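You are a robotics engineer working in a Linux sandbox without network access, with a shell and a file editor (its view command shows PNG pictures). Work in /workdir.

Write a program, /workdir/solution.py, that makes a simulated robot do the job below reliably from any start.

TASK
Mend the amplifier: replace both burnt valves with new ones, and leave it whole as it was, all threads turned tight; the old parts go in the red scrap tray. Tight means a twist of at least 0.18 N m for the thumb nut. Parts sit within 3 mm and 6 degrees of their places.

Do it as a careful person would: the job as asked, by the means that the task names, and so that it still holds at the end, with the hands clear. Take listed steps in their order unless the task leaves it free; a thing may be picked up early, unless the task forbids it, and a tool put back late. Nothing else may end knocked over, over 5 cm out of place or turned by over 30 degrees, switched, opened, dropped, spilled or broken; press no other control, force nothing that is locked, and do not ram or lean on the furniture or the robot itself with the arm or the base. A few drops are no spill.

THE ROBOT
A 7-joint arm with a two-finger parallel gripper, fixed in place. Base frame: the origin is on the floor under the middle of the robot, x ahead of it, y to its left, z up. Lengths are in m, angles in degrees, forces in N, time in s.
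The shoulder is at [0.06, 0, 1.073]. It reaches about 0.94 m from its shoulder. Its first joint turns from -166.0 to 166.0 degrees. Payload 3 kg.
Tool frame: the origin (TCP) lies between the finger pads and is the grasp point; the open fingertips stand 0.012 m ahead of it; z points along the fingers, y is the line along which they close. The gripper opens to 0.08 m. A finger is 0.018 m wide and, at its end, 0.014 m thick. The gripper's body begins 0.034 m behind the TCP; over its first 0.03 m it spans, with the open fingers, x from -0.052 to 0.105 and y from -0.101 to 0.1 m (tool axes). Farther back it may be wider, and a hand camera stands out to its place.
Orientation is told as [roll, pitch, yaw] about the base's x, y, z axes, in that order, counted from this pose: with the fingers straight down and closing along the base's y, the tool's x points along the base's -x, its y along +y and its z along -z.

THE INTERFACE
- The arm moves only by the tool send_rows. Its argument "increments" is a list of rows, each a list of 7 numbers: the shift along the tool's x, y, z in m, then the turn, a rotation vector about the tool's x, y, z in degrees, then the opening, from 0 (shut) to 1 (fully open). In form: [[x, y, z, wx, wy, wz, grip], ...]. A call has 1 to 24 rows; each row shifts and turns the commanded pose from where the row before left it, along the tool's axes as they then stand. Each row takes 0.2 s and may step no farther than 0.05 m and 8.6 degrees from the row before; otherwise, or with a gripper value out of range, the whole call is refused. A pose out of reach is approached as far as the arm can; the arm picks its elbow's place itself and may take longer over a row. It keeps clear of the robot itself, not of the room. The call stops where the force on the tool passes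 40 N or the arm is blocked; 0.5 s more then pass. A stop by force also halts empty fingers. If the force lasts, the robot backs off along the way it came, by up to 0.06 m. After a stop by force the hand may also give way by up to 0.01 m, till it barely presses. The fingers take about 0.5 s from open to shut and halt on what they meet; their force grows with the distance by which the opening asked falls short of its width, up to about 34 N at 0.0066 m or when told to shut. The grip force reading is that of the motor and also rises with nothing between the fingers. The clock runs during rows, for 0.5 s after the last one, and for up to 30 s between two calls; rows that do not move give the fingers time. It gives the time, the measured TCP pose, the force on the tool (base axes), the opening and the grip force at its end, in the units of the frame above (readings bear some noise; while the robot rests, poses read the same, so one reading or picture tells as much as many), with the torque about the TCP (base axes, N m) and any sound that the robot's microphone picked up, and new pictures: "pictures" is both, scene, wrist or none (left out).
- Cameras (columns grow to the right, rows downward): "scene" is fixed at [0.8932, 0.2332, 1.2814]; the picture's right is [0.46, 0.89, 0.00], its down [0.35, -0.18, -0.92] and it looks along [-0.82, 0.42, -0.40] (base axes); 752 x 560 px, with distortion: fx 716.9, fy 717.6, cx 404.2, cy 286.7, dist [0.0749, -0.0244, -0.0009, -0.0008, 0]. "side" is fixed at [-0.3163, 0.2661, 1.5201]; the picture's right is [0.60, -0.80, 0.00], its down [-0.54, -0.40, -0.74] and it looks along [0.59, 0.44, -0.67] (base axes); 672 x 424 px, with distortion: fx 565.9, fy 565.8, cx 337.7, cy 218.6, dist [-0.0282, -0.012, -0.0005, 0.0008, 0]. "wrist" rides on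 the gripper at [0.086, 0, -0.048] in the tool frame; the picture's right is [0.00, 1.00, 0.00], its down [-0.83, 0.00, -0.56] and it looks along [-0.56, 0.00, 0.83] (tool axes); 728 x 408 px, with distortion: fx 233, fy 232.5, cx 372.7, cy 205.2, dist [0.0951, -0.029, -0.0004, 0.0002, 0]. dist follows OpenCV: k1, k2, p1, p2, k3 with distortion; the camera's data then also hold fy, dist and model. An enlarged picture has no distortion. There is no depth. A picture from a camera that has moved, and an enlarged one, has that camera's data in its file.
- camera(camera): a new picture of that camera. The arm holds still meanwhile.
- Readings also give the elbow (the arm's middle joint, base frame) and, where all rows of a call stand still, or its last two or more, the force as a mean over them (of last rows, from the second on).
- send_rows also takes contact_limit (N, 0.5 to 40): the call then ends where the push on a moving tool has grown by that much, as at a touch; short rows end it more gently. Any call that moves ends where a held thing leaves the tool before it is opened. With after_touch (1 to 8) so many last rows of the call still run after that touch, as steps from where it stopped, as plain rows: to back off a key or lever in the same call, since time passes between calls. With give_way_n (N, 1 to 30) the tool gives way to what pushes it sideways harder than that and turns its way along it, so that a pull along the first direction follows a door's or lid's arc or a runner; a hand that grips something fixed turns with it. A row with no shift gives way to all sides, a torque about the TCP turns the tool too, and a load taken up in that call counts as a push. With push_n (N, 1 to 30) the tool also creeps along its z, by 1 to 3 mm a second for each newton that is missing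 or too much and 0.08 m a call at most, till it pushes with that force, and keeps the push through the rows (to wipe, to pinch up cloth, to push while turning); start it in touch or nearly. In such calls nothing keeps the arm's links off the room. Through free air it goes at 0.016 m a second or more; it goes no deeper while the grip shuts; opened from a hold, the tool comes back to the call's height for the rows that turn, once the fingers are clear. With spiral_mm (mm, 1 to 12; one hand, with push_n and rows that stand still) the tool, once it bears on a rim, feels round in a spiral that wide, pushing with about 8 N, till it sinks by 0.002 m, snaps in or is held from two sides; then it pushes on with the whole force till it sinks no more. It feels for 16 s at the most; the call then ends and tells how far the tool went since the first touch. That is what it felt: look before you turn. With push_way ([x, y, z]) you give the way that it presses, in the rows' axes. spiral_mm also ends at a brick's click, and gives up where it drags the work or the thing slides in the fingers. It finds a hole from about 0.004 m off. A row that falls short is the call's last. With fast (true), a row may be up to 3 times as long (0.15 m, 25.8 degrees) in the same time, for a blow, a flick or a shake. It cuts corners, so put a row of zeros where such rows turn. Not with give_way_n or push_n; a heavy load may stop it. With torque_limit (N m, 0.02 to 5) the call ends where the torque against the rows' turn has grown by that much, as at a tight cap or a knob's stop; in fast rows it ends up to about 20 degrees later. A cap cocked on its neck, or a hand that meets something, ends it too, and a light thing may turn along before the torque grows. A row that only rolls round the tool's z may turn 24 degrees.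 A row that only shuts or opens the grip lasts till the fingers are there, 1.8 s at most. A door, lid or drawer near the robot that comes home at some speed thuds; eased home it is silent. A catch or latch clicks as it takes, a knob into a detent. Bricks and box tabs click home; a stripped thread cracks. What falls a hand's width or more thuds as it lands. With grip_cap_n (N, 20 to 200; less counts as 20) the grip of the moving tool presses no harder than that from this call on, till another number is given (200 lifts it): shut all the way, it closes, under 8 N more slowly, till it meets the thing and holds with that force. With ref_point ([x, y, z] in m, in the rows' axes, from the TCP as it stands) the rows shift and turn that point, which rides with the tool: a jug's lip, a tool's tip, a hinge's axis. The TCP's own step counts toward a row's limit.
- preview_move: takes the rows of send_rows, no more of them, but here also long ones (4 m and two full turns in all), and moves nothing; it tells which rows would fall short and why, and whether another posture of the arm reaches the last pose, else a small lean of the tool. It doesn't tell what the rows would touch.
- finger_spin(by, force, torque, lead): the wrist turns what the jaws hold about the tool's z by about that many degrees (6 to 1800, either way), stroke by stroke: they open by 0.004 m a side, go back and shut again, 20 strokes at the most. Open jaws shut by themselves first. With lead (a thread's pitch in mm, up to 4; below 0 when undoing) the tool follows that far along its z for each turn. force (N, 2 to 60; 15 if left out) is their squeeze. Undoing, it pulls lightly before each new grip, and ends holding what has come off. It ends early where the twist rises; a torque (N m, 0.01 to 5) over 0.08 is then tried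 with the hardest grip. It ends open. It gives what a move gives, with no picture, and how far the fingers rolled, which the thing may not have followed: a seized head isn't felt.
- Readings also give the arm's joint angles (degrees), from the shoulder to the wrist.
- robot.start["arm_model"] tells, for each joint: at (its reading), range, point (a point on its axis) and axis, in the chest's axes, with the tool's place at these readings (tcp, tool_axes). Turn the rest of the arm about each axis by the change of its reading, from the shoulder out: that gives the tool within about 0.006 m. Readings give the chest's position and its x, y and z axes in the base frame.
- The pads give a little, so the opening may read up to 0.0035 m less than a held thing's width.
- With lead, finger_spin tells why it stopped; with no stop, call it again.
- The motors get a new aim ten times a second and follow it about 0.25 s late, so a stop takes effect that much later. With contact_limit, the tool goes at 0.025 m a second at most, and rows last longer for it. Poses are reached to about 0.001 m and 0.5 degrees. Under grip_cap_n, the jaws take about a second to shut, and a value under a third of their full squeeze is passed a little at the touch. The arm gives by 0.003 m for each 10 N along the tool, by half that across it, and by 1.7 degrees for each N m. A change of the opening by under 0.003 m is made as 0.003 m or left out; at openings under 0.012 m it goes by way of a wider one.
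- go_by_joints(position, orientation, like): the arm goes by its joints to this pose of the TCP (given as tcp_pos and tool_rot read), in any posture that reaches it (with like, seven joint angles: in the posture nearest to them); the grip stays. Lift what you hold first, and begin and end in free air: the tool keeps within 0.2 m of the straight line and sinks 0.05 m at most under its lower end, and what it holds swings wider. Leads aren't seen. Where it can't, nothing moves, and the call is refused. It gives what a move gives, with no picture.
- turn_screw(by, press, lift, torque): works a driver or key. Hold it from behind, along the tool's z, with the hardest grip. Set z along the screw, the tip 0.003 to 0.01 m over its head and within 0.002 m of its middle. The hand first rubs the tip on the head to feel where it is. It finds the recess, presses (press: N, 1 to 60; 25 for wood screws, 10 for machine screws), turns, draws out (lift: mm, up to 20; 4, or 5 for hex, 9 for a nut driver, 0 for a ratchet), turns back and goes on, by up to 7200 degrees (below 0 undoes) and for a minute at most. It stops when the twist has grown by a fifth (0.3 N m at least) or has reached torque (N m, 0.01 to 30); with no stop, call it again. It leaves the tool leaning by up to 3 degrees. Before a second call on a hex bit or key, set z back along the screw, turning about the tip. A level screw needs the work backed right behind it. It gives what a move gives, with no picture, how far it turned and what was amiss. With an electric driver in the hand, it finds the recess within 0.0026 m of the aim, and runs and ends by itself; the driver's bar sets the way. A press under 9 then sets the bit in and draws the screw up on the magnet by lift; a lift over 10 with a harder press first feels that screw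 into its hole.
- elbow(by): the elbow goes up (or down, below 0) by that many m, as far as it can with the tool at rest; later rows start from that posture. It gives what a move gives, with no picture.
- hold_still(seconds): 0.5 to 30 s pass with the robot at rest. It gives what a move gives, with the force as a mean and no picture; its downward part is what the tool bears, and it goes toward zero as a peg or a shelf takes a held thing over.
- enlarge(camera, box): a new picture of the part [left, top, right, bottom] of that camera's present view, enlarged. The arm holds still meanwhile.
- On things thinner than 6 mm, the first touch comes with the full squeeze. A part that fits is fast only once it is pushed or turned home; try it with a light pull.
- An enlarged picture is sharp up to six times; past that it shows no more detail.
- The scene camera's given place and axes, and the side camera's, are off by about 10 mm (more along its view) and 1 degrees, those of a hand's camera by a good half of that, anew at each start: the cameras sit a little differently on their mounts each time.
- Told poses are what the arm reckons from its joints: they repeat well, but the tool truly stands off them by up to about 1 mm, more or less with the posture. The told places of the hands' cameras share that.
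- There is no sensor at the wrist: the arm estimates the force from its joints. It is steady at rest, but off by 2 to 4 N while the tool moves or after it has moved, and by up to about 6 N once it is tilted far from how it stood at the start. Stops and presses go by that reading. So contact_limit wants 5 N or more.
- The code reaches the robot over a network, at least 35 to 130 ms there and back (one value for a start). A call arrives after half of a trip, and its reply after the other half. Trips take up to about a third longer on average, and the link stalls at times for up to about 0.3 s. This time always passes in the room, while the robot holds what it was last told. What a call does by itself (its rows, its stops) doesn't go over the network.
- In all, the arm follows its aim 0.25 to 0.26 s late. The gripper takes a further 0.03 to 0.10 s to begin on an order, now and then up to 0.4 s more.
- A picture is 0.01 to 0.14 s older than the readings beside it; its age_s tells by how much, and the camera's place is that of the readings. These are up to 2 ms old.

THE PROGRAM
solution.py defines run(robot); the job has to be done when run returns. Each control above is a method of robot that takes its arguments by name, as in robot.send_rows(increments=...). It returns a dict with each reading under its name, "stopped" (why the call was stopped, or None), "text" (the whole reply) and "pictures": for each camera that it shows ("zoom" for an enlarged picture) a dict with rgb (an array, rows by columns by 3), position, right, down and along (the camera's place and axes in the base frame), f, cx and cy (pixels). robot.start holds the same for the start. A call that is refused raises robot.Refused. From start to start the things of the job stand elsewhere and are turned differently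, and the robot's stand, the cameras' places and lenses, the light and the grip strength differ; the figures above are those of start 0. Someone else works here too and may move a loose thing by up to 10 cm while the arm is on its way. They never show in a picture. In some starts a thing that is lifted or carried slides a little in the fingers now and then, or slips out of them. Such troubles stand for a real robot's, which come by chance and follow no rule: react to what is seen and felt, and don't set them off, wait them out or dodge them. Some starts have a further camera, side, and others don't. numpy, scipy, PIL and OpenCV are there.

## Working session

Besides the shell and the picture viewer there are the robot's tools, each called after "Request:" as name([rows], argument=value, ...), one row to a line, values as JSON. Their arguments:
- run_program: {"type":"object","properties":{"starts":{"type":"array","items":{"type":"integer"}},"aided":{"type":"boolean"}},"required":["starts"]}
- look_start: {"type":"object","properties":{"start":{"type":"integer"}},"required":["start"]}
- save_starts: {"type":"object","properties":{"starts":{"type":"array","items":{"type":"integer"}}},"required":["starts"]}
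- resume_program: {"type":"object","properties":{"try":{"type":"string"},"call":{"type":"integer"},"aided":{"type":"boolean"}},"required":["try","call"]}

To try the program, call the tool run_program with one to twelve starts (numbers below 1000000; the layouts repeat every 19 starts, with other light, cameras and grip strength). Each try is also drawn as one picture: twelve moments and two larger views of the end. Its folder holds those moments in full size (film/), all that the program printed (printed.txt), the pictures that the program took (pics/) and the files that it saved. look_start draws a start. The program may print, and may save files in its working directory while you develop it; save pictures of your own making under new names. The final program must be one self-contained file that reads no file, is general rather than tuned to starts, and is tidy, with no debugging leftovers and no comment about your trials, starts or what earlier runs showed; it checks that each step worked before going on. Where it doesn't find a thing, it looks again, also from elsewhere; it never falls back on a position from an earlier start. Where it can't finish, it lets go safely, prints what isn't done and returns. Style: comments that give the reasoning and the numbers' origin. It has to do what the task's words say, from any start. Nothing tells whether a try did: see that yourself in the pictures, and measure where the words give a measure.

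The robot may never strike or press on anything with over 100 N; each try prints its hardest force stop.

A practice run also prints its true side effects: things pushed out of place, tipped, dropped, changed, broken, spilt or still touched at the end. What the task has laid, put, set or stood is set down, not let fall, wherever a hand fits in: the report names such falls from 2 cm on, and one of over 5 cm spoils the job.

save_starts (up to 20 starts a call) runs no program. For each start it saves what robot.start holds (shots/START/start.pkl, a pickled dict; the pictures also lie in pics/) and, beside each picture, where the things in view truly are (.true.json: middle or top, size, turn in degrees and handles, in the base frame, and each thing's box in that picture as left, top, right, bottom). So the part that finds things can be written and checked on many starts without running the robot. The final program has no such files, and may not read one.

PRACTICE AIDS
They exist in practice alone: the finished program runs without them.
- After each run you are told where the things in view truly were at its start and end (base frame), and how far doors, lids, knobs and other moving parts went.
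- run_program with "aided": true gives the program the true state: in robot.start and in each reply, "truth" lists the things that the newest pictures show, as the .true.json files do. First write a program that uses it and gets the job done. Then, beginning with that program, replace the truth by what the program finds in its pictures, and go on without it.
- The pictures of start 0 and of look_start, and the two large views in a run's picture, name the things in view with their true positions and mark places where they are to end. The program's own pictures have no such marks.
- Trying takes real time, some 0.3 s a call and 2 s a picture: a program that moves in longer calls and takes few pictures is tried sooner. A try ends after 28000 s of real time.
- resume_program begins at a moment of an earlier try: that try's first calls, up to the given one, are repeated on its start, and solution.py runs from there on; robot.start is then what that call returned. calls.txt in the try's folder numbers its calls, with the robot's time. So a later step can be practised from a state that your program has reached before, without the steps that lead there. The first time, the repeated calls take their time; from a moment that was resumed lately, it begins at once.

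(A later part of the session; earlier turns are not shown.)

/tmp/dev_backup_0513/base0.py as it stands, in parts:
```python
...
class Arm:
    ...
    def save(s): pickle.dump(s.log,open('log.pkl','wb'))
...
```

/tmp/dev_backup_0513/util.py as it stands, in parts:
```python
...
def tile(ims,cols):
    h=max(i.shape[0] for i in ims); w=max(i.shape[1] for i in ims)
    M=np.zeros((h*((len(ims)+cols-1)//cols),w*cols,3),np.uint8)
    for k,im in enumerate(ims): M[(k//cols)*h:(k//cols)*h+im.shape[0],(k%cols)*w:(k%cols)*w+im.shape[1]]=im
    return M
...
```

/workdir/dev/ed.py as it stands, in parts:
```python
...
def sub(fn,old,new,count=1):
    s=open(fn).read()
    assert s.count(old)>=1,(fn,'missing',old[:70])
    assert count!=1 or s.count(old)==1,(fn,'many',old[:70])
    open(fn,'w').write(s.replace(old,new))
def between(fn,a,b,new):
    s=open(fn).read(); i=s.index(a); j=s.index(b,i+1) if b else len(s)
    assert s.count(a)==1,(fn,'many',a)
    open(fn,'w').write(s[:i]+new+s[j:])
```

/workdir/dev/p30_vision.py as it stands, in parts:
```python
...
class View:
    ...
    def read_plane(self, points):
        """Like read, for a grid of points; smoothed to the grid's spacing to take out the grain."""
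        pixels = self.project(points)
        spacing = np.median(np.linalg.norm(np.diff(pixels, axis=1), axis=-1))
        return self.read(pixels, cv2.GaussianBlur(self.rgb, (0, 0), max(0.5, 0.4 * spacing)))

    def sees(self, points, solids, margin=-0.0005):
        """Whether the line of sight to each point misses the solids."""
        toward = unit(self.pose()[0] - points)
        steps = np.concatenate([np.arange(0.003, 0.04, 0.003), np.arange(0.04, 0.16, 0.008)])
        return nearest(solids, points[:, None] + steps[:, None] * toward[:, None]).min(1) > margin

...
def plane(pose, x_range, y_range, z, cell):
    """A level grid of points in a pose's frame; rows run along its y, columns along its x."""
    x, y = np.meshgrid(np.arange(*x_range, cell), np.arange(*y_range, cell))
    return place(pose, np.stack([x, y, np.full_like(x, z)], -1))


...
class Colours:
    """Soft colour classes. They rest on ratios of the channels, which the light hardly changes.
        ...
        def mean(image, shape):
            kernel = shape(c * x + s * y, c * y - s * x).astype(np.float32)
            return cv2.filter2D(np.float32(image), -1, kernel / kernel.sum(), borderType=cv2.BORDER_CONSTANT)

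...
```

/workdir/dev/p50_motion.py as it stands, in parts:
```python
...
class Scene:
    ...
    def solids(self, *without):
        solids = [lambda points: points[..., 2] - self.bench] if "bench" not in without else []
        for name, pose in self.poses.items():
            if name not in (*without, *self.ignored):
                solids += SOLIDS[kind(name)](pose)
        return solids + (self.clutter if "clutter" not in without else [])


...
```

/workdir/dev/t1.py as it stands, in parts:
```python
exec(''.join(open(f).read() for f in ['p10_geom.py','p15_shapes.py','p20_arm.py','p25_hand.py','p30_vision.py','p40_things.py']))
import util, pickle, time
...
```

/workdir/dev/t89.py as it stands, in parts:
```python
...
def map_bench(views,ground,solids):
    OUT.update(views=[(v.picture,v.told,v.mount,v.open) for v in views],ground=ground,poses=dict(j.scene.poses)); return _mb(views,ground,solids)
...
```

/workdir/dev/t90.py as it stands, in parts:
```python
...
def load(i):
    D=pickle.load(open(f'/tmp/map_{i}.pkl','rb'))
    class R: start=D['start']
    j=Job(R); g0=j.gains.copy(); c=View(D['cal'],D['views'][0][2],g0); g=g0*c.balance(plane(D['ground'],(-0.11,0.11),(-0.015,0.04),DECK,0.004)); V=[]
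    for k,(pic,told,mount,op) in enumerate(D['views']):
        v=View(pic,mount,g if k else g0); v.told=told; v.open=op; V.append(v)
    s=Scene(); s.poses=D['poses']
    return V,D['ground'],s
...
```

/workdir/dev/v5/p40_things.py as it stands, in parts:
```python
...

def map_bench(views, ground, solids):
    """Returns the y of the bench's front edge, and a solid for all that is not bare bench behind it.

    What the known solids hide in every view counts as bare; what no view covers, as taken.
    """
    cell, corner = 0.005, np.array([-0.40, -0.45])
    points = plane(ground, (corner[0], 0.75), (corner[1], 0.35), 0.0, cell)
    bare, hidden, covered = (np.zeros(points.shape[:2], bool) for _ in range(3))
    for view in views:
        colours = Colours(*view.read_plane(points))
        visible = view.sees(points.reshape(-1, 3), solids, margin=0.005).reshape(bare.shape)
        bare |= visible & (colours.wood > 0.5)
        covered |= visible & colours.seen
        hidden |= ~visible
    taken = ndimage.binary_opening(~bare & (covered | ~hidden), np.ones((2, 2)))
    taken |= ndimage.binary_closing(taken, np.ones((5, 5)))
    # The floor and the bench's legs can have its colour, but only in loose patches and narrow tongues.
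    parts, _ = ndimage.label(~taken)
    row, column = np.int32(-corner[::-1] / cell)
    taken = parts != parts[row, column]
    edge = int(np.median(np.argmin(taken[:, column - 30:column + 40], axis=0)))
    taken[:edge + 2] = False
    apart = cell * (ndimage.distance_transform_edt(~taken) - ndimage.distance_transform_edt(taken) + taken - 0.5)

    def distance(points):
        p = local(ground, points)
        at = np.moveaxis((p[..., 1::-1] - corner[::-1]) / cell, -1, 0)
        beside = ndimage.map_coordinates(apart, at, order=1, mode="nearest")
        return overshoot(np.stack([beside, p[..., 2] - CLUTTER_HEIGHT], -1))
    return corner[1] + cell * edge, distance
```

```bash
cd /workdir/dev; cat p30_vision.py; cat t90.py; cat t85.py; cat ed.py
```

```text
# ---------------------------------------------------------------------------------------------
# Seeing: colour classes and templates find a thing, its edges in several views then measure it.
# ---------------------------------------------------------------------------------------------

MOUNT_DOUBT = [0.006] * 3 + [0.6] * 3       # the hand camera's error by the data sheet


class View:
    """A picture. mount is the camera's error (shift and turn in its own axes), shared by reference.

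    gains on red, green and blue take out its colour cast; what is burnt out stays white.
    """

    def __init__(self, picture, mount=None, gains=1.0):
        self.picture = picture
        self.rgb = np.minimum(picture["rgb"] * gains, 255 * np.min(gains)).astype(np.float32)
        axes = np.stack([picture["right"], picture["down"], picture["along"]], 1)
        self.told = np.array(picture["position"], float), Rotation.from_matrix(axes).as_matrix()
        self.mount = np.zeros(6) if mount is None else mount
        self.f = np.array([picture["f"], picture.get("fy", picture["f"])])
        self.centre = np.array([picture["cx"], picture["cy"]])
        self.dist = picture.get("dist")
        self.open = np.ones(self.rgb.shape[:2], np.uint8)

    def without(self, bodies, border):
        """The same view, blind where these convex bodies (sets of points) and a border round them are."""
        view = copy.copy(self)
        view.open = self.open.copy()
        for body in bodies:
            hull = cv2.convexHull(self.project(body).astype(np.int32))
            cv2.fillConvexPoly(view.open, hull, 0)
            cv2.polylines(view.open, [hull], True, 0, int(1 + 2 * border * self.scale(body.mean(0))))
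        return view

    def pose(self, extra=0.0):
        error = self.mount + extra
        return chain(self.told, (error[:3], from_rotvec(error[3:])))

    def project(self, points, extra=0.0):
        p = local(self.pose(extra), points)
        xy = np.clip(p[..., :2] / np.maximum(p[..., 2:], 1e-3), -4, 4)
        if self.dist is not None:
            k1, k2, p1, p2, k3 = self.dist
            x, y = xy[..., 0], xy[..., 1]
            r2 = np.minimum(x * x + y * y, 3.3)         # the lens model holds only inside the picture
            xy = xy * (1 + k1 * r2 + k2 * r2 ** 2 + k3 * r2 ** 3)[..., None] + np.stack(
                [2 * p1 * x * y + p2 * (r2 + 2 * x * x), p1 * (r2 + 2 * y * y) + 2 * p2 * x * y], -1)
        return self.centre + self.f * xy

    def scale(self, point):
        """Pixels to the metre at a point's distance."""
        return self.f[0] / max(local(self.pose(), point)[2], 0.03)

    def hit(self, pixel, z):
        """Where a pixel's ray meets the level z."""
        xy = (np.asarray(pixel, float) - self.centre) / self.f
        if self.dist is not None:
            xy = cv2.undistortPoints(xy.reshape(1, 1, 2), np.eye(3), np.array(self.dist))[0, 0]
        eye, axes = self.pose()
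        ray = axes @ [*xy, 1.0]
        return eye + ray * (z - eye[2]) / min(ray[2], -1e-3)

    def read(self, pixels, image=None):
        """Colours at a 2-d array of pixels, and whether the scene is in view there."""
        u, v = pixels.astype(np.float32).transpose(2, 0, 1)
        image = self.rgb if image is None else image
        return (cv2.remap(image, u, v, cv2.INTER_LINEAR, borderMode=cv2.BORDER_REPLICATE),
                cv2.remap(self.open, u, v, cv2.INTER_NEAREST) > 0)

    def read_plane(self, points):
        """Like read, for a grid of points; smoothed to the grid's spacing to take out the grain."""
        pixels = self.project(points)
        spacing = np.median(np.linalg.norm(np.diff(pixels, axis=1), axis=-1))
        return self.read(pixels, cv2.GaussianBlur(self.rgb, (0, 0), max(0.5, 0.4 * spacing)))

    def sees(self, points, solids, margin=-0.0005):
        """Whether the line of sight to each point misses the solids."""
        toward = unit(self.pose()[0] - points)
        steps = np.concatenate([np.arange(0.003, 0.04, 0.003), np.arange(0.04, 0.16, 0.008)])
        return nearest(solids, points[:, None] + steps[:, None] * toward[:, None]).min(1) > margin

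    def balance(self, points):
        """The further gains that make a grey thing at these points look grey. Stronger tints are other things."""
        colours, seen = self.read(self.project(points.reshape(1, -1, 3)))
        logs = np.log(colours[seen] + 1)
        tints = np.vstack([np.zeros(3), logs - logs.mean(1, keepdims=True)])
        return np.exp(-np.median(tints[np.abs(tints).max(1) < 0.2], axis=0))


def plane(pose, x_range, y_range, z, cell):
    """A level grid of points in a pose's frame; rows run along its y, columns along its x."""
    x, y = np.meshgrid(np.arange(*x_range, cell), np.arange(*y_range, cell))
    return place(pose, np.stack([x, y, np.full_like(x, z)], -1))


def ramp(value, zero, one):
    return np.clip((value - zero) / (one - zero), 0, 1).astype(np.float32)


class Colours:
    """Soft colour classes. They rest on ratios of the channels, which the light hardly changes.

    Typical (log red/green, log green/blue) once the cast is out: grey (0, 0), bench wood
    (0.21, 0.29), the bar (0.35, 0.2), brass (0.19, 0.64), the tray (0.76, 0.07).
    """

    def __init__(self, rgb, seen=True):
        logs = np.log(rgb + 8.0)
        rg, gb = logs[..., 0] - logs[..., 1], logs[..., 1] - logs[..., 2]
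        warmth, hue, self.light = rg + gb, rg - gb, logs.mean(-1)
        woody = seen & (warmth > 0.25) & (warmth < 0.8) & (hue > -0.28) & (hue < 0.0)
        wood_warmth, wood_hue, self.wood_light = (
            np.median(v[woody]) if woody.sum() > 50 else default
            for v, default in ((warmth, 0.53), (hue, -0.11), (self.light, np.median(self.light))))
        self.seen = seen
        hue, warmth = hue - wood_hue, warmth / wood_warmth
        self.red = ramp(hue, 0.35, 0.55) * ramp(gb, 0.4, 0.3) * seen
        self.brown = (ramp(hue, 0.08, 0.18) * ramp(hue, 0.6, 0.45)
                      * ramp(warmth, 0.3, 0.5) * ramp(warmth, 2.1, 1.7) * seen)
        self.brass = ramp(hue, -0.06, -0.18) * ramp(warmth, 0.45, 0.65) * seen
        self.wood = ramp(warmth, 0.45, 0.7) * ramp(np.abs(hue), 0.26, 0.16) * ramp(warmth, 2.0, 1.7) * seen
        self.grey = ramp(np.abs(warmth), 0.75, 0.45) * seen
        self.dark = ramp(self.light - self.wood_light, -0.35, -0.8) * seen
        self.pale = self.grey * ramp(self.light - self.wood_light, -0.2, 0.1)


def search(points, cell, radius, score, yaws, count=1, apart=0.02):
    """The best places of a pattern on a grid, as (score, point, yaw against the grid's x).

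    score(mean, yaw) rates all places at once; mean(image, shape) averages an image over the part of
    the pattern for which shape(x, y) is true.
    """
    n = int(radius / cell)
    x, y = np.meshgrid(np.arange(-n, n + 1) * cell, np.arange(-n, n + 1) * cell)
    best, best_yaw = np.full(points.shape[:2], -np.inf), np.zeros(points.shape[:2])
    for yaw in yaws:
        c, s = direction(yaw)[:2]

        def mean(image, shape):
            kernel = shape(c * x + s * y, c * y - s * x).astype(np.float32)
            return cv2.filter2D(np.float32(image), -1, kernel / kernel.sum(), borderType=cv2.BORDER_CONSTANT)

        rated = score(mean, yaw)
        best_yaw[rated > best] = yaw
        best = np.maximum(best, rated)
    best[:n], best[-n:], best[:, :n], best[:, -n:] = [-np.inf] * 4      # the pattern juts out there
    found = []
    for _ in range(count):
        at = np.unravel_index(np.argmax(best), best.shape)
        found.append((best[at], points[at], best_yaw[at]))
        best[np.linalg.norm(points - points[at], axis=-1) < apart] = -np.inf
    return found


def within(x0, x1, y0, y1):
    return lambda x, y: (x >= x0) & (x <= x1) & (y >= y0) & (y <= y1)


def around(r0, r1, x0=0.0):
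    return lambda x, y: (np.hypot(x - x0, y) >= r0) & (np.hypot(x - x0, y) <= r1)


# How the inside of an outline differs from its surroundings, in the logarithms of red, green and
# blue (None: in any way). Those whose weights sum to zero are blind to shadows.
DARKER, GREYER = np.array([-0.5, -0.5, -0.5]), np.array([-2.0, 0.0, 2.0])
REDDER, YELLOWER = np.array([1.0, -1.0, 0.0]), np.array([0.5, 0.8, -0.6])


def trace(view, pose, outlines, solids, spacing, extra=0.0):
    """The parts of a thing's outlines that a view shows, one outline at a time.

    Yields points (thing's frame), their pixels, the outward normals there, and the contrast.
    """
    for loop, contrast, *keep in outlines(local(pose, view.pose(extra)[0])):
        points = subdivide(loop, spacing)
        pixels = view.project(place(pose, points), extra)
        tangent = unit(np.roll(pixels, -1, 0) - np.roll(pixels, 1, 0))
        normal = tangent[:, ::-1] * [1, -1] * np.sign(cv2.contourArea(np.float32(pixels), True))
        use = np.sum(tangent * np.roll(tangent, 1, 0), 1) > 0.9         # corners have no normal
        use &= keep[0](points) if keep else True
        use &= view.read(pixels[None])[1][0] & view.sees(place(pose, points), solids)
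        if use.any():
            yield points[use], pixels[use], normal[use], contrast


def hunt(views, outlines, pose, spread, solids):
    """Try many poses round a rough one, ever closer, for the most contrast across the outlines."""
    draws = np.random.default_rng(0).normal(size=(1000, 6))
    for width, shrink in ((0.003, 1.0), (0.002, 0.5), (0.001, 0.25), (0.0005, 0.1)):
        tries = np.vstack([np.zeros(6), draws * spread * shrink])
        p, R = pose[0] + tries[:, :3], from_rotvec(tries[:, 3:]) @ pose[1]
        score = np.zeros(len(tries))
        for view in views:
            size = max(1.0, width * view.scale(pose[0]))
            image = np.log(cv2.GaussianBlur(view.rgb, (0, 0), size / 2) + 20)
            for points, _, normal, contrast in trace(view, pose, outlines, solids, 0.003):
                pixels = view.project(p[:, None] + points @ R.transpose(0, 2, 1))
                (inside, seen), (outside, also) = (view.read(pixels + k * normal, image) for k in (-size, size))
                step = np.linalg.norm(inside - outside, axis=2) if contrast is None else (inside - outside) @ contrast
                score += np.where(seen & also, np.clip(step, -0.3, 0.8), 0.2).sum(1)
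        pose = p[np.argmax(score)], R[np.argmax(score)]
    return pose


def find_edges(view, pose, outlines, reach, solids, extra):
    """Look across a thing's outlines for the picture's edges, up to reach to either side.

    Returns the outlines' points (thing's frame), their normals and edges (pixels), and weights.
    """
    scale = view.scale(pose[0])
    half = max(3.0, reach * scale)
    offsets = np.linspace(-half, half, 2 * int(min(half * 2, 20)) + 1)
    image = np.log(cv2.GaussianBlur(view.rgb, (0, 0), max(0.8, half / 12)) + 20)
    columns = [(np.zeros((0, 3)), np.zeros((0, 2)), np.zeros((0, 2)), np.zeros(0))]
    for points, pixels, normal, contrast in trace(view, pose, outlines, solids, max(0.0012, 4 / scale), extra):
        colours, seen = view.read(pixels[:, None] + offsets[:, None] * normal[:, None], image)
        inward = -np.gradient(colours, offsets, axis=1)
        strength = np.linalg.norm(inward, axis=2) if contrast is None else inward @ contrast
        peak = np.where((strength[:, 1:-1] >= strength[:, :-2]) & (strength[:, 1:-1] > strength[:, 2:]),
                        (strength * np.exp(-0.7 * (offsets / half) ** 2))[:, 1:-1], 0)
        at = peak.argmax(1) + 1
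        a, b, c = (strength[np.arange(len(at)), at + k] for k in (-1, 0, 1))
        fraction = np.clip(0.5 * (a - c) / np.minimum(a - 2 * b + c, -1e-6), -1, 1)
        edge = pixels + (offsets[at] + fraction * (offsets[1] - offsets[0]))[:, None] * normal
        # An edge counts fully from a step of about a fifth of the local brightness on.
        weight = ramp(peak.max(1) * max(1.2, half / 12) * 2.5, 0.03, 0.2)
        columns.append([column[seen.all(1)] for column in (points, normal, edge, weight)])
    return [np.concatenate(column) for column in zip(*columns)]


def fit(views, outlines, pose, spread, reaches, solids=(), calibrate=False):
    """Move a thing's pose till its outlines lie on the edges in all views.

    spread says how far the pose may be off (shift along and turn about the base's axes). Each
    view may shift by 0.3 mm and 0.05 degrees of its own, for the arm's posture errors; with
    calibrate, the hand camera's mount error is solved too.
    Returns the pose and the share of the outlines that found their edge.
    """
    mount = MOUNT_DOUBT if calibrate else [1e-7] * 6
    own = [slice(12 + 6 * k, 18 + 6 * k) for k in range(len(views))]
    x, first, share = np.zeros(own[-1].stop), pose, 0.0
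    for reach in reaches:
        # While the mount is still unknown, each view has to find its edges by itself.
        slack = reach if calibrate and reach > 0.002 else 0.0003
        sigma = np.concatenate([spread, mount] + [[slack] * 3 + [0.05] * 3] * len(views))
        edges = [find_edges(view, pose, outlines, reach, solids, x[6:12] + x[part])
                 for view, part in zip(views, own)]
        for tolerance in np.geomspace(reach, reach / 5, 5):
            normal_matrix, gradient = np.eye(len(x)), x / sigma
            good, total = 0.0, 0
            for view, part, (points, normal, edge, weight) in zip(views, own, edges):
                camera, world = view.pose(x[6:12] + x[part]), place(pose, points)
                seen = local(camera, world)
                miss = np.sum((view.project(world, x[6:12] + x[part]) - edge) * normal, 1) * seen[:, 2] / view.f[0]
                slope = np.column_stack([normal, -np.sum(normal * seen[:, :2], 1) / seen[:, 2]])
                pull = slope @ camera[1].T
                J = np.zeros((len(points), len(x)))
                J[:, :6] = np.hstack([pull, np.radians(np.cross(world - pose[0], pull))])
                J[:, 6:12] = J[:, part] = np.hstack([-slope, np.radians(np.cross(slope, seen))])
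                J *= sigma
                # Neighbouring points share their errors, so each counts as a loose measurement.
                w = weight / (1 + (miss / tolerance) ** 2) ** 2 / max(0.0005, 2 * tolerance) ** 2
                normal_matrix += J.T @ (w[:, None] * J)
                gradient += J.T @ (w * miss)
                good += np.sum(np.sqrt(weight) * (np.abs(miss) < np.maximum(0.0005, seen[:, 2] / view.f[0])))
                total += len(points)
            x -= sigma * np.linalg.solve(normal_matrix, gradient)
            pose, share = (first[0] + x[:3], from_rotvec(x[3:6]) @ first[1]), good / max(total, 30)
    if calibrate:
        views[0].mount += x[6:12]
    return pose, share

from lib import *
def load(i):
    D=pickle.load(open(f'/tmp/map_{i}.pkl','rb'))
    class R: start=D['start']
    j=Job(R); g0=j.gains.copy(); c=View(D['cal'],D['views'][0][2],g0); g=g0*c.balance(plane(D['ground'],(-0.11,0.11),(-0.015,0.04),DECK,0.004)); V=[]
    for k,(pic,told,mount,op) in enumerate(D['views']):
        v=View(pic,mount,g if k else g0); v.told=told; v.open=op; V.append(v)
    s=Scene(); s.poses=D['poses']
    return V,D['ground'],s
if __name__=='__main__':
    ims=[]
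    for i in (304,306,211):
        V,ground,s=load(i); pts=plane(ground,(-0.4,0.75),(-0.45,0.05),0,0.0025)
        for v in V:
            rgb,seen=v.read_plane(pts); c=Colours(rgb,seen); im=(rgb*seen[...,None]).astype(np.uint8); im[(c.wood>0.5)&(np.indices(seen.shape).sum(0)%4==0)]=(0,0,255); ims.append(im[::-1])
    util.save('/workdir/pics/a.png',util.tile(ims,3))
"""detection margins on recorded surveys, as they are and made worse"""
from lib import *
import re,io,contextlib
say=lambda *a:None
def spoil(pic,mode,rng):
    rgb=pic['rgb'].astype(np.float32)
    if 'w' in mode: rgb=rgb*np.exp([0.13,0,-0.12])
    if 'c' in mode: rgb=rgb*np.exp([-0.13,0,0.12])
    if 'd' in mode: rgb=rgb*0.6+rng.normal(0,2.5,rgb.shape)
    if 'l' in mode: rgb=rgb*1.25
    if 'b' in mode: rgb=cv2.GaussianBlur(rgb,(0,0),1.1)
    return {**pic,'rgb':np.clip(rgb,0,255).astype(np.uint8)}
L=pickle.load(open('layouts.pkl','rb'))
def lr(c): l=np.log(np.asarray(c,float)+8); return np.array([l[0]-l[1],l[1]-l[2]])
def one(run,mode):
    rng=np.random.default_rng(0); t=read_tape(run); i=int(run.split('start')[1])%19; P=L[i]
    for name,k,r in t[:60]:
        if isinstance(r,dict):
            for c in r.get('pictures') or {}: r['pictures'][c]=spoil(r['pictures'][c],mode,rng)
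    class R: start=t[0][2]
    j=Job(R); log=open(f'/workdir/runs/{run}/log.txt').read()
    m=re.findall(r'calibrate (\[[^\]]*\]) (\S+) \S+ (\[[^\]]*\])',log)
    def view(n):
        last=[r for name,k,r in t[:n] if name not in('camera','enlarge')][-1]
        v=View(list(t[n][2]['pictures'].values())[0],j.mount,j.gains); T=tool_pose(last); v.told=place(T,WRIST_CAMERA),v.told[1]
        return v.without(place(T,finger_points(last['opening'])),0.002)
    ns=[n for n,(name,k,r) in enumerate(t[:60]) if name in('camera','enlarge')]
    v=view(ns[0]); tray=spot_tray(v); out=f'{run[-3:]}{mode:3s}'
    out+=' T'+''.join('1' if (x:=spot_tray(View(p))) is not None and np.linalg.norm((x-P['tray'][0])[:2])<0.1 else '0' for c,p in R.start['pictures'].items() if c!='wrist')
    if tray is None: return out+' NO TRAY'
    s=spot("bar", v, (tray * [1, 1, 0] + (BENCH_GUESS + POST_TOP) * UP, np.eye(3)), 0.47,count=6)
    good=[a for a,p in s if np.linalg.norm((p[0]-P['amp'][0])[:2])<0.03]; bad=[a for a,p in s if np.linalg.norm((p[0]-P['amp'][0])[:2])>0.06]
    out+=' amp %.2f/%.2f'%(max(good or[0]),max(bad or [0]))
    if not m: return out
    j.mount[:]=eval(m[-1][2]); j.set_amp((np.array(eval(m[-1][0])),rot_z(float(m[-1][1])))); g0=j.gains.copy()
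    j.gains*=view(ns[1]).balance(plane(j.scene.frame, (-0.11, 0.11), (-0.015, 0.04), DECK, 0.004))
    o=view(ns[0]); wood=np.median(o.read(o.project(plane(j.scene.frame,(-0.12,0.12),(-0.2,-0.1),0,0.004)))[0].reshape(-1,3),0)
    out+=' d%s wood%s'%(np.round(np.log(j.gains/g0),2),lr(wood).round(2))
    card=view(ns[7]); right=view(ns[8]); 
    def margin(sort,v,centre,half,truth,solids):
        s=spot(sort,v,j.ground(centre),half,solids,count=8); res=[]
        for q in truth:
            hit=[a for a,p in s if np.linalg.norm((middle(sort,p)-middle(sort,q))[:2])<0.016 and (sort!='new' or p[1][:,2]@q[1][:,2]>0.85)]
            res.append('%.2f'%max(hit or [0]))
        bad=[a for a,p in s if all(np.linalg.norm((middle(sort,p)-middle(sort,q))[:2])>=0.016 or sort=='new' and p[1][:,2]@q[1][:,2]<=0.85 for q in truth)]
        return ' %s %s/%.2f'%(sort,','.join(res),max(bad or [0]))
    del j.scene.poses['card']
    out+=margin('card',card,j.amp(0.29,0.16),(0.2,0.05),[P['card']],j.scene.solids('bench'))
    j.scene.poses['card']=P['card']
    out+=margin('tray',right,tray,0.06,[P['tray']],j.scene.solids('bench')); j.scene.poses['tray']=P['tray']
    out+=margin('holder',right,j.amp(0.29,0.03),0.12,[P['holder']],j.scene.solids('bench')); j.scene.poses['holder']=P['holder']
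    lying=[P[n] for n in NEW if not standing(P[n])]
    near=[q for q in lying if local(P['amp'],q[0])[0]>0.16]; far=[q for q in lying if local(P['amp'],q[0])[0]<=0.16]
    out+=margin('new',right,j.amp(0.29,0.03),0.13,near,j.scene.solids('bench'))
    if far:
        n=min(ns[9:14],key=lambda n:np.linalg.norm(view(n).pose()[0]-j.amp(0,-0.17,0.33)))
        out+=margin('new',view(n),j.amp(0,-0.12),(0.2,0.08),far,j.scene.solids('bench'))
    return out
if __name__=='__main__':
    for a in sys.argv[1:]:
        run,mode=a.split(':'); print(one(os.path.basename(glob.glob(f'/workdir/runs/*_start{run}')[-1]),mode),flush=True)
import re,sys
def sub(fn,old,new,count=1):
    s=open(fn).read()
    assert s.count(old)>=1,(fn,'missing',old[:70])
    assert count!=1 or s.count(old)==1,(fn,'many',old[:70])
    open(fn,'w').write(s.replace(old,new))
def between(fn,a,b,new):
    s=open(fn).read(); i=s.index(a); j=s.index(b,i+1) if b else len(s)
    assert s.count(a)==1,(fn,'many',a)
    open(fn,'w').write(s[:i]+new+s[j:])
```

```bash
cd /workdir/dev; cat > t91.py <<'E'
from t90 import *
import glob
def edge_new(views, ground, solids):
    cell, corner = 0.005, np.array([-0.40, -0.45])
    points = plane(ground, (corner[0], 0.75), (corner[1], 0.35), 0.0, cell)
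    bare, hidden, covered, other = (np.zeros(points.shape[:2], bool) for _ in range(4))
    for view in views:
        colours = Colours(*view.read_plane(points))
        visible = view.sees(points.reshape(-1, 3), solids, margin=0.005).reshape(bare.shape)
        bare |= visible & (colours.wood > 0.5)
        other |= visible & colours.seen & (colours.wood < 0.5)
        covered |= visible & colours.seen
        hidden |= ~visible
    row, column = np.int32(-corner[::-1] / cell)
    both = (bare & ~other)[:row, column - 30:column + 70]
    prof = both.mean(1)
    return both, prof
ims=[]
for f in sorted(glob.glob('/tmp/map_*.pkl')):
    i=int(f[-7:-4]); V,ground,s=load(i)
    e,_=map_bench(V,ground,s.solids('bench'))
    both,prof=edge_new(V,ground,s.solids('bench'))
    print(i,i%19,round(e,3),' '.join('%d'%(9.9*p) for p in prof[30:62]))
    ims.append(np.kron(both[::-1],np.ones((2,2)))[...,None].repeat(3,2).astype(np.uint8)*255)
util.save('/workdir/pics/a.png',util.tile(ims,6))
E
./mk t91.py
```

```text
200 10 -0.255 3 3 3 0 0 0 1 1 1 0 0 0 0 0 0 0 0 3 9 9 9 9 9 9 9 9 7 7 7 7 7 7
201 11 -0.215 0 0 0 0 0 0 0 0 1 1 1 1 1 0 0 0 0 8 9 9 9 9 9 9 9 8 7 7 6 6 6 6
202 12 -0.235 4 5 5 4 4 3 3 2 1 1 1 0 0 0 0 0 0 7 9 9 9 8 8 7 7 7 7 7 7 7 7 7
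203 13 -0.23 1 1 1 1 1 1 1 1 1 1 1 2 3 3 0 2 2 9 9 9 9 9 9 9 9 8 6 6 6 6 6 6
204 14 -0.265 0 1 1 0 0 0 0 0 0 0 0 0 0 0 0 0 1 7 9 9 9 9 9 9 9 9 9 9 9 6 6 6
205 15 -0.22 1 2 2 2 1 0 0 0 0 1 1 1 1 1 0 0 0 7 9 9 9 9 9 6 6 6 6 6 6 6 6 6
206 16 -0.265 6 5 5 4 3 1 0 1 1 1 1 0 0 0 0 0 0 6 9 9 9 9 9 9 8 7 7 6 6 6 6 6
207 17 -0.215 1 1 2 2 2 2 2 2 2 2 2 2 1 1 1 1 1 3 8 9 9 9 9 8 8 8 7 7 6 6 6 6
208 18 -0.265 1 1 1 1 0 0 0 0 0 0 0 0 0 0 0 2 6 8 9 9 9 9 9 9 9 9 8 7 7 7 7 7
209 0 -0.265 0 0 0 0 1 1 1 0 0 0 0 0 0 0 0 0 4 7 9 9 9 9 9 9 8 7 6 6 6 6 6 6
210 1 -0.26 1 1 1 1 1 1 0 0 0 0 0 0 0 0 0 0 5 6 9 9 9 9 9 8 7 7 7 7 7 7 7 7
211 2 -0.275 1 2 2 1 1 1 1 1 1 0 0 0 0 0 0 0 4 5 9 9 9 9 9 9 9 9 8 7 7 7 7 7
212 3 -0.23 1 2 2 3 3 3 3 2 1 0 0 0 0 0 0 0 0 6 9 9 9 9 9 8 8 8 7 7 7 6 6 6
213 4 -0.265 0 1 1 1 1 1 1 1 1 0 0 0 0 0 0 0 1 8 9 9 9 9 9 8 7 6 6 6 6 6 6 6
214 5 -0.23 1 0 1 0 1 0 0 1 1 1 1 1 1 0 0 0 0 5 8 8 8 8 7 7 7 7 6 6 6 6 6 6
215 6 -0.25 0 0 0 0 0 0 0 0 0 0 0 0 0 0 1 1 1 2 9 9 9 9 9 9 7 7 7 7 7 7 7 7
216 7 -0.23 1 1 2 1 1 1 1 1 1 2 1 1 1 1 2 2 1 3 9 9 9 9 9 9 9 8 7 6 6 6 6 6
217 8 -0.265 0 0 0 1 1 1 1 1 1 0 0 0 0 0 0 0 0 9 9 9 9 9 9 9 9 8 7 6 6 6 6 6
218 9 -0.22 0 1 1 1 1 1 1 0 1 0 1 2 2 2 0 0 0 4 8 8 8 8 8 8 7 7 7 7 7 7 7 7
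220 11 -0.215 0 0 0 0 0 0 0 0 0 1 1 1 1 0 0 0 0 7 9 9 9 9 9 9 9 8 7 7 6 6 6 6
300 15 -0.26 2 2 2 0 0 0 0 0 1 1 1 1 1 0 0 0 0 8 9 9 9 9 9 6 6 6 6 6 6 6 6 6
301 16 -0.26 5 5 5 4 3 0 1 1 1 1 1 0 0 0 0 0 0 7 9 9 9 9 9 9 8 8 7 6 6 6 6 6
302 17 -0.22 1 1 2 1 1 2 1 1 1 1 1 1 1 2 2 2 3 4 9 9 9 9 9 9 8 8 7 7 6 6 6 6
303 18 -0.27 1 1 1 1 1 1 0 0 0 0 0 0 0 0 0 0 6 7 9 9 9 9 9 9 9 9 8 7 7 7 7 7
304 0 -0.265 0 0 1 1 1 1 1 1 1 0 0 0 0 0 0 0 0 6 9 9 9 9 9 9 8 7 6 6 6 6 6 6
305 1 -0.26 0 1 1 1 1 1 1 1 0 0 0 0 0 0 0 0 5 6 9 9 9 9 9 8 7 7 7 7 7 7 7 7
306 2 -0.275 2 2 2 2 2 1 1 1 1 1 0 0 0 0 0 0 4 5 9 9 9 9 9 9 9 9 8 7 7 7 7 7
307 3 -0.215 1 1 1 1 2 2 3 2 2 2 1 1 0 0 0 0 0 4 9 9 9 9 9 8 8 8 7 7 7 6 6 6
309 5 -0.235 1 0 1 0 0 0 1 1 1 0 0 1 1 0 0 0 0 4 8 8 8 8 7 7 7 7 7 7 6 6 6 6
311 7 -0.23 1 1 2 1 1 1 1 2 2 1 1 1 1 1 1 1 1 2 8 9 9 9 9 9 9 8 7 7 6 6 6 6
200 10 -0.255 3 3 3 0 0 0 1 1 1 0 0 0 0 0 0 0 0 3 9 9 9 9 9 9 9 9 7 7 7 7 7 7
201 11 -0.215 0 0 0 0 0 0 0 0 1 1 1 1 1 0 0 0 0 8 9 9 9 9 9 9 9 8 7 7 6 6 6 6
202 12 -0.235 4 5 5 4 4 3 3 2 1 1 1 0 0 0 0 0 0 7 9 9 9 8 8 7 7 7 7 7 7 7 7 7
203 13 -0.23 1 1 1 1 1 1 1 1 1 1 1 2 3 3 0 2 2 9 9 9 9 9 9 9 9 8 6 6 6 6 6 6
204 14 -0.265 0 1 1 0 0 0 0 0 0 0 0 0 0 0 0 0 1 7 9 9 9 9 9 9 9 9 9 9 9 6 6 6
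205 15 -0.22 1 2 2 2 1 0 0 0 0 1 1 1 1 1 0 0 0 7 9 9 9 9 9 6 6 6 6 6 6 6 6 6
206 16 -0.265 6 5 5 4 3 1 0 1 1 1 1 0 0 0 0 0 0 6 9 9 9 9 9 9 8 7 7 6 6 6 6 6
207 17 -0.215 1 1 2 2 2 2 2 2 2 2 2 2 1 1 1 1 1 3 8 9 9 9 9 8 8 8 7 7 6 6 6 6
208 18 -0.265 1 1 1 1 0 0 0 0 0 0 0 0 0 0 0 2 6 8 9 9 9 9 9 9 9 9 8 7 7 7 7 7
209 0 -0.265 0 0 0 0 1 1 1 0 0 0 0 0 0 0 0 0 4 7 9 9 9 9 9 9 8 7 6 6 6 6 6 6
210 1 -0.26 1 1 1 1 1 1 0 0 0 0 0 0 0 0 0 0 5 6 9 9 9 9 9 8 7 7 7 7 7 7 7 7
211 2 -0.275 1 2 2 1 1 1 1 1 1 0 0 0 0 0 0 0 4 5 9 9 9 9 9 9 9 9 8 7 7 7 7 7
212 3 -0.23 1 2 2 3 3 3 3 2 1 0 0 0 0 0 0 0 0 6 9 9 9 9 9 8 8 8 7 7 7 6 6 6
213 4 -0.265 0 1 1 1 1 1 1 1 1 0 0 0 0 0 0 0 1 8 9 9 9 9 9 8 7 6 6 6 6 6 6 6
214 5 -0.23 1 0 1 0 1 0 0 1 1 1 1 1 1 0 0 0 0 5 8 8 8 8 7 7 7 7 6 6 6 6 6 6
215 6 -0.25 0 0 0 0 0 0 0 0 0 0 0 0 0 0 1 1 1 2 9 9 9 9 9 9 7 7 7 7 7 7 7 7
216 7 -0.23 1 1 2 1 1 1 1 1 1 2 1 1 1 1 2 2 1 3 9 9 9 9 9 9 9 8 7 6 6 6 6 6
217 8 -0.265 0 0 0 1 1 1 1 1 1 0 0 0 0 0 0 0 0 9 9 9 9 9 9 9 9 8 7 6 6 6 6 6
218 9 -0.22 0 1 1 1 1 1 1 0 1 0 1 2 2 2 0 0 0 4 8 8 8 8 8 8 7 7 7 7 7 7 7 7
220 11 -0.215 0 0 0 0 0 0 0 0 0 1 1 1 1 0 0 0 0 7 9 9 9 9 9 9 9 8 7 7 6 6 6 6
300 15 -0.26 2 2 2 0 0 0 0 0 1 1 1 1 1 0 0 0 0 8 9 9 9 9 9 6 6 6 6 6 6 6 6 6
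301 16 -0.26 5 5 5 4 3 0 1 1 1 1 1 0 0 0 0 0 0 7 9 9 9 9 9 9 8 8 7 6 6 6 6 6
302 17 -0.22 1 1 2 1 1 2 1 1 1 1 1 1 1 2 2 2 3 4 9 9 9 9 9 9 8 8 7 7 6 6 6 6
303 18 -0.27 1 1 1 1 1 1 0 0 0 0 0 0 0 0 0 0 6 7 9 9 9 9 9 9 9 9 8 7 7 7 7 7
304 0 -0.265 0 0 1 1 1 1 1 1 1 0 0 0 0 0 0 0 0 6 9 9 9 9 9 9 8 7 6 6 6 6 6 6
305 1 -0.26 0 1 1 1 1 1 1 1 0 0 0 0 0 0 0 0 5 6 9 9 9 9 9 8 7 7 7 7 7 7 7 7
306 2 -0.275 2 2 2 2 2 1 1 1 1 1 0 0 0 0 0 0 4 5 9 9 9 9 9 9 9 9 8 7 7 7 7 7
307 3 -0.215 1 1 1 1 2 2 3 2 2 2 1 1 0 0 0 0 0 4 9 9 9 9 9 8 8 8 7 7 7 6 6 6
309 5 -0.235 1 0 1 0 0 0 1 1 1 0 0 1 1 0 0 0 0 4 8 8 8 8 7 7 7 7 7 7 6 6 6 6
311 7 -0.23 1 1 2 1 1 1 1 2 2 1 1 1 1 1 1 1 1 2 8 9 9 9 9 9 9 8 7 7 6 6 6 6
```

```bash
cd /workdir/dev; cat > /tmp/e.py <<'E'
from ed import *
between('p40_things.py','def map_bench(','    apart = cell *','''def map_bench(views, ground, solids):
    """Returns the y of the bench's front edge, and a solid for all that is not bare bench behind it.

    What the known solids hide in every view counts as bare; what no view covers, as taken.
    """
    cell, corner = 0.005, np.array([-0.40, -0.45])
    points = plane(ground, (corner[0], 0.75), (corner[1], 0.35), 0.0, cell)
    bare, other, hidden = (np.zeros(points.shape[:2], bool) for _ in range(3))
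    for view in views:
        colours = Colours(*view.read_plane(points))
        visible = view.sees(points.reshape(-1, 3), solids, margin=0.005).reshape(bare.shape)
        bare |= visible & (colours.wood > 0.5)
        other |= visible & (colours.wood <= 0.5) & colours.seen
        hidden |= ~visible
    # The floor and the bench's legs can have its colour, but only in patches, and these shift from view to view.
    row, column = np.int32(-corner[::-1] / cell)
    share = np.mean((bare & ~other)[:row, column - 30:column + 70], axis=1)
    edge = 3 + np.argmax(np.convolve(share, [1, 1, 1, -1, -1, -1], "valid"))
    taken = ndimage.binary_opening(~bare & (other | ~hidden), np.ones((2, 2)))
    taken |= ndimage.binary_closing(taken, np.ones((5, 5)))
    parts, _ = ndimage.label(~taken)
    taken = parts != parts[row, column]
    taken[:edge + 2] = False
''')
sub('p40_things.py','return corner[1] + cell * edge, distance','return corner[1] + cell * (edge - 0.5), distance')
E
PYTHONPATH=. python3 /tmp/e.py; cat > t91.py <<'E'
from t90 import *
import glob
out=[]
for f in sorted(glob.glob('/tmp/map_*.pkl')):
    i=int(f[-7:-4]); V,ground,s=load(i)
    e,_=map_bench(V,ground,s.solids('bench'))
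    out.append(f'{i}:{e:.4f}')
print(' '.join(out))
E
./mk t91.py | head -1; cat mk; cat mock.py | head -120
```

```text
200:-0.2125 201:-0.2175 202:-0.2175 203:-0.2175 204:-0.2175 205:-0.2175 206:-0.2175 207:-0.2125 208:-0.2225 209:-0.2175 210:-0.2225 211:-0.2175 212:-0.2175 213:-0.2175 214:-0.2175 215:-0.2125 216:-0.2125 217:-0.2175 218:-0.2175 220:-0.2175 300:-0.2175 301:-0.2175 302:-0.2125 303:-0.2225 304:-0.2175 305:-0.2225 306:-0.2175 307:-0.2125 309:-0.2125 311:-0.2125
#!/bin/bash
# mk SCRIPT args... : run on two cores, args dealt alternately
export OMP_NUM_THREADS=1 OPENBLAS_NUM_THREADS=1; s=$1; shift; a=(); b=(); k=0
for x in "$@"; do if ((k++%2)); then b+=($x); else a+=($x); fi; done
python3 $s "${a[@]}" > /tmp/m0.txt 2>&1 & python3 $s "${b[@]}" > /tmp/m1.txt 2>&1; wait; cat /tmp/m0.txt /tmp/m1.txt
from lib import *
import traceback as _tb
LOG=[]
def say(*a):
    LOG.append(' '.join(str(np.round(x,2).tolist() if isinstance(x,(np.ndarray,np.floating,float)) else x) for x in a))
import lib; lib.say=say
class Bot:
    class Refused(Exception): pass
    def __init__(self,i):
        self.start=pickle.load(open(f'/workdir/shots/{i}/start.pkl','rb')); self.r=dict(self.start); self.n=0; self.short=0; self.rows=0
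    def reply(self,p,R,opening,stopped=None,torque=0):
        self.n+=1
        return dict(tcp_pos=p,tool_rot=Rotation.from_matrix(R@FINGERS_DOWN).as_euler('xyz',degrees=True),**{'joint angles':self.q},wrist_force=[0,0,0],torque=[0,0,torque],opening=opening,stopped=stopped,text='snap')
    def send_rows(self,increments,**k):
        j=self.job; p,R=j.p,j.R; q=j.q[None]; over=0; fast=0
        for r in increments:
            assert np.linalg.norm(r[:3])<=0.05 and np.linalg.norm(r[3:6])<=8.6 and 0<=r[6]<=1,r
            p=p+R@r[:3]; R=R@from_rotvec(r[3:6]); self.rows+=1; q0=q
            for _ in range(3):
                q=j.kin.toward(q,p,R)[0]
            fast=max(fast,np.abs(q-q0).max())
            for _ in range(30):
                c=np.clip(q,j.kin.low,j.kin.high)
                if np.abs(c-q).max()<0.3: break
                q=j.kin.toward(c,p,R,2*(c-q))[0]; over=max(over,np.abs(c-q).max())
            else: LOG.append('STUCK')
        if over>1: LOG.append('OVER%d'%over)
        if fast>20: LOG.append('FAST%d'%fast)
        self.q=q[0]
        o=increments[-1][6]*0.08
        if o<0.002 and j.grasp and not j.feeling: o=j.grasp.width-0.001
        return self.reply(p,R,o,torque=0.5)
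    def hold_still(self,seconds): j=self.job; return self.reply(j.p,j.R,j.opening)
    def elbow(self,by):
        j=self.job; q=j.q[None]; t=j.kin.solve(j.p,j.R,j.here()[6])[0]
        for _ in range(40):
            n=j.kin.toward(q,j.p,j.R,np.clip(t-q,-8,8)*[0,0,1,0,0,0,0])[0]
            if np.any(n!=np.clip(n,j.kin.low,j.kin.high)): break
            q=n
        self.q=q[0]; return self.hold_still(1)
    def finger_spin(self,by,force,torque,lead):
        j=self.job; return {**self.reply(j.p+(0.012 if by<0 else 0)*UP,j.R,0.025,'come off' if by<0 else 'twist'),'fingers rolled':900}
    def go_by_joints(self,position,orientation,like):
        LOG.append('BYJOINTS'); j=self.job; p=np.array(position); R=Rotation.from_euler('xyz',orientation,degrees=True).as_matrix()@FINGERS_DOWN
        self.q=np.array(like); return self.reply(p,R,j.opening)
class Mock(Job):
    feeling=False
    def picture(self,*a): return None
    def confirm(self,name): return True
    def find_amp_again(self): self.close_views("amp",self.scene.poses["amp"])
    def sunk(self,*a): return False
    def lower(self,p,R,beyond=0):
        self.move(p,R); return 0.014 if self.feeling else 0.0
    def feel_top(self,*a):
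        self.feeling=True; r=super().feel_top(*a); self.feeling=False; return r
    def measure(self,name,views,pose,rough=True):
        if is_valve(name) and not standing(pose): pose=resting('new',np.append(middle(name,pose)[:2],place(pose,VALVE_SKIN)[:,2].min()),rot_z(heading(pose[1][:,2]))@rot_y(92))
        if name=='nut' and not self.on_deck(pose[0]):
            t=angle_between(pose[1][:,2],UP); pose=resting('nut',np.append(pose[0][:2],self.scene.bench),rot_z(heading(pose[1][:,2]))@rot_y(0 if t<45 else 90 if t<135 else 180))
        return pose,1.0
    def check_tray(self,names):
        self.look(self.scene.poses['tray'][0],0.125,0.24,self.front(),88)
        for n in names: self.scene.poses[n]=self.measure(n,None,self.scene.poses[n])[0]
    def locate_mark(self,name):
        p,R=self.scene.poses[name]; a=self.rng.uniform(0,360); self.look(p,0.035,0.15,a,48); self.scene.poses[name]=p,rot_z(a); return True
    def survey(self):
        self.rng=np.random.default_rng(self.i); P=self.P; amp=P['amp']; self.set_amp(amp); self.scene.poses.update(P)
        self.scene.clutter=[box(amp,[0.44,-0.25,0],[1.0,0.14,0.04]),box(amp,[-1,-0.22,0],[-0.19,0.4,0.04])]; self.scene.edge=-0.22
        az=self.kin.azimuth(amp[0]); self.travel(self.kin.shoulder*[1,1,0]+0.45*direction(az)+1.15*UP,down(az))
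    def route(self,goal,worst=8.0):
        w=super().route(goal,worst)
        if w:
            p,R,t=self.path(w,0.012,6); miss=self.kin.follow(self.q,p,R)[1].sum()
            if miss>1: LOG.append('MISS%d'%miss)
        return w
    def grip(self,plan):
        R=chain(plan.start,plan.grasp.pose)[1]
        g=local(self.scene.frame,middle(plan.name,plan.goal))
        bend=[wrist_bend(self.kin.solve(*chain(x,plan.grasp.pose))[0][0])[0] for x in (plan.start,plan.goal)]
        LOG.append('>%s c%.0f L%d%s%s'%(plan.name.replace(' ',''),plan.cost,angle_between(R[:,2],-UP),' end' if plan.grasp.width>0.07 else ' z%d'%(1000*plan.grasp.pose[0][2]) if is_valve(plan.name) and standing(plan.start) else '',' !' if self.caution<1 else '')+(' (%d,%d)'%tuple(1000*g[:2]) if plan.name=='holder' or plan.name in NEW and not standing(plan.goal) else '')+(' B%d/%d'%tuple(bend) if min(bend)<12 else ''))
        super().grip(plan)
def mock(i,change=None):
    del LOG[:]; b=Bot(i); j=Mock(b); b.job=j; j.i=i; j.P=pickle.load(open('/workdir/dev/layouts.pkl','rb'))[i]
    if change: change(j)
    t=time.time()
    try: j.mend(); res='OK'
    except Exception as e: res='FAIL '+(str(e) if isinstance(e,GiveUp) else ' / '.join(l.strip() for l in _tb.format_exc().split('\n')[-6:] if '^' not in l))
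    print(i,res,'%ds %dcalls'%(time.time()-t,b.n),' '.join(l for l in LOG if l[0]=='>' or l.split()[0][:4] in('MISH','MISS','BYJO','SHOR','STUC','OVER','FAST')),flush=True)
    return j
if __name__=='__main__':
    for i in map(int,sys.argv[1:]): mock(i)
```

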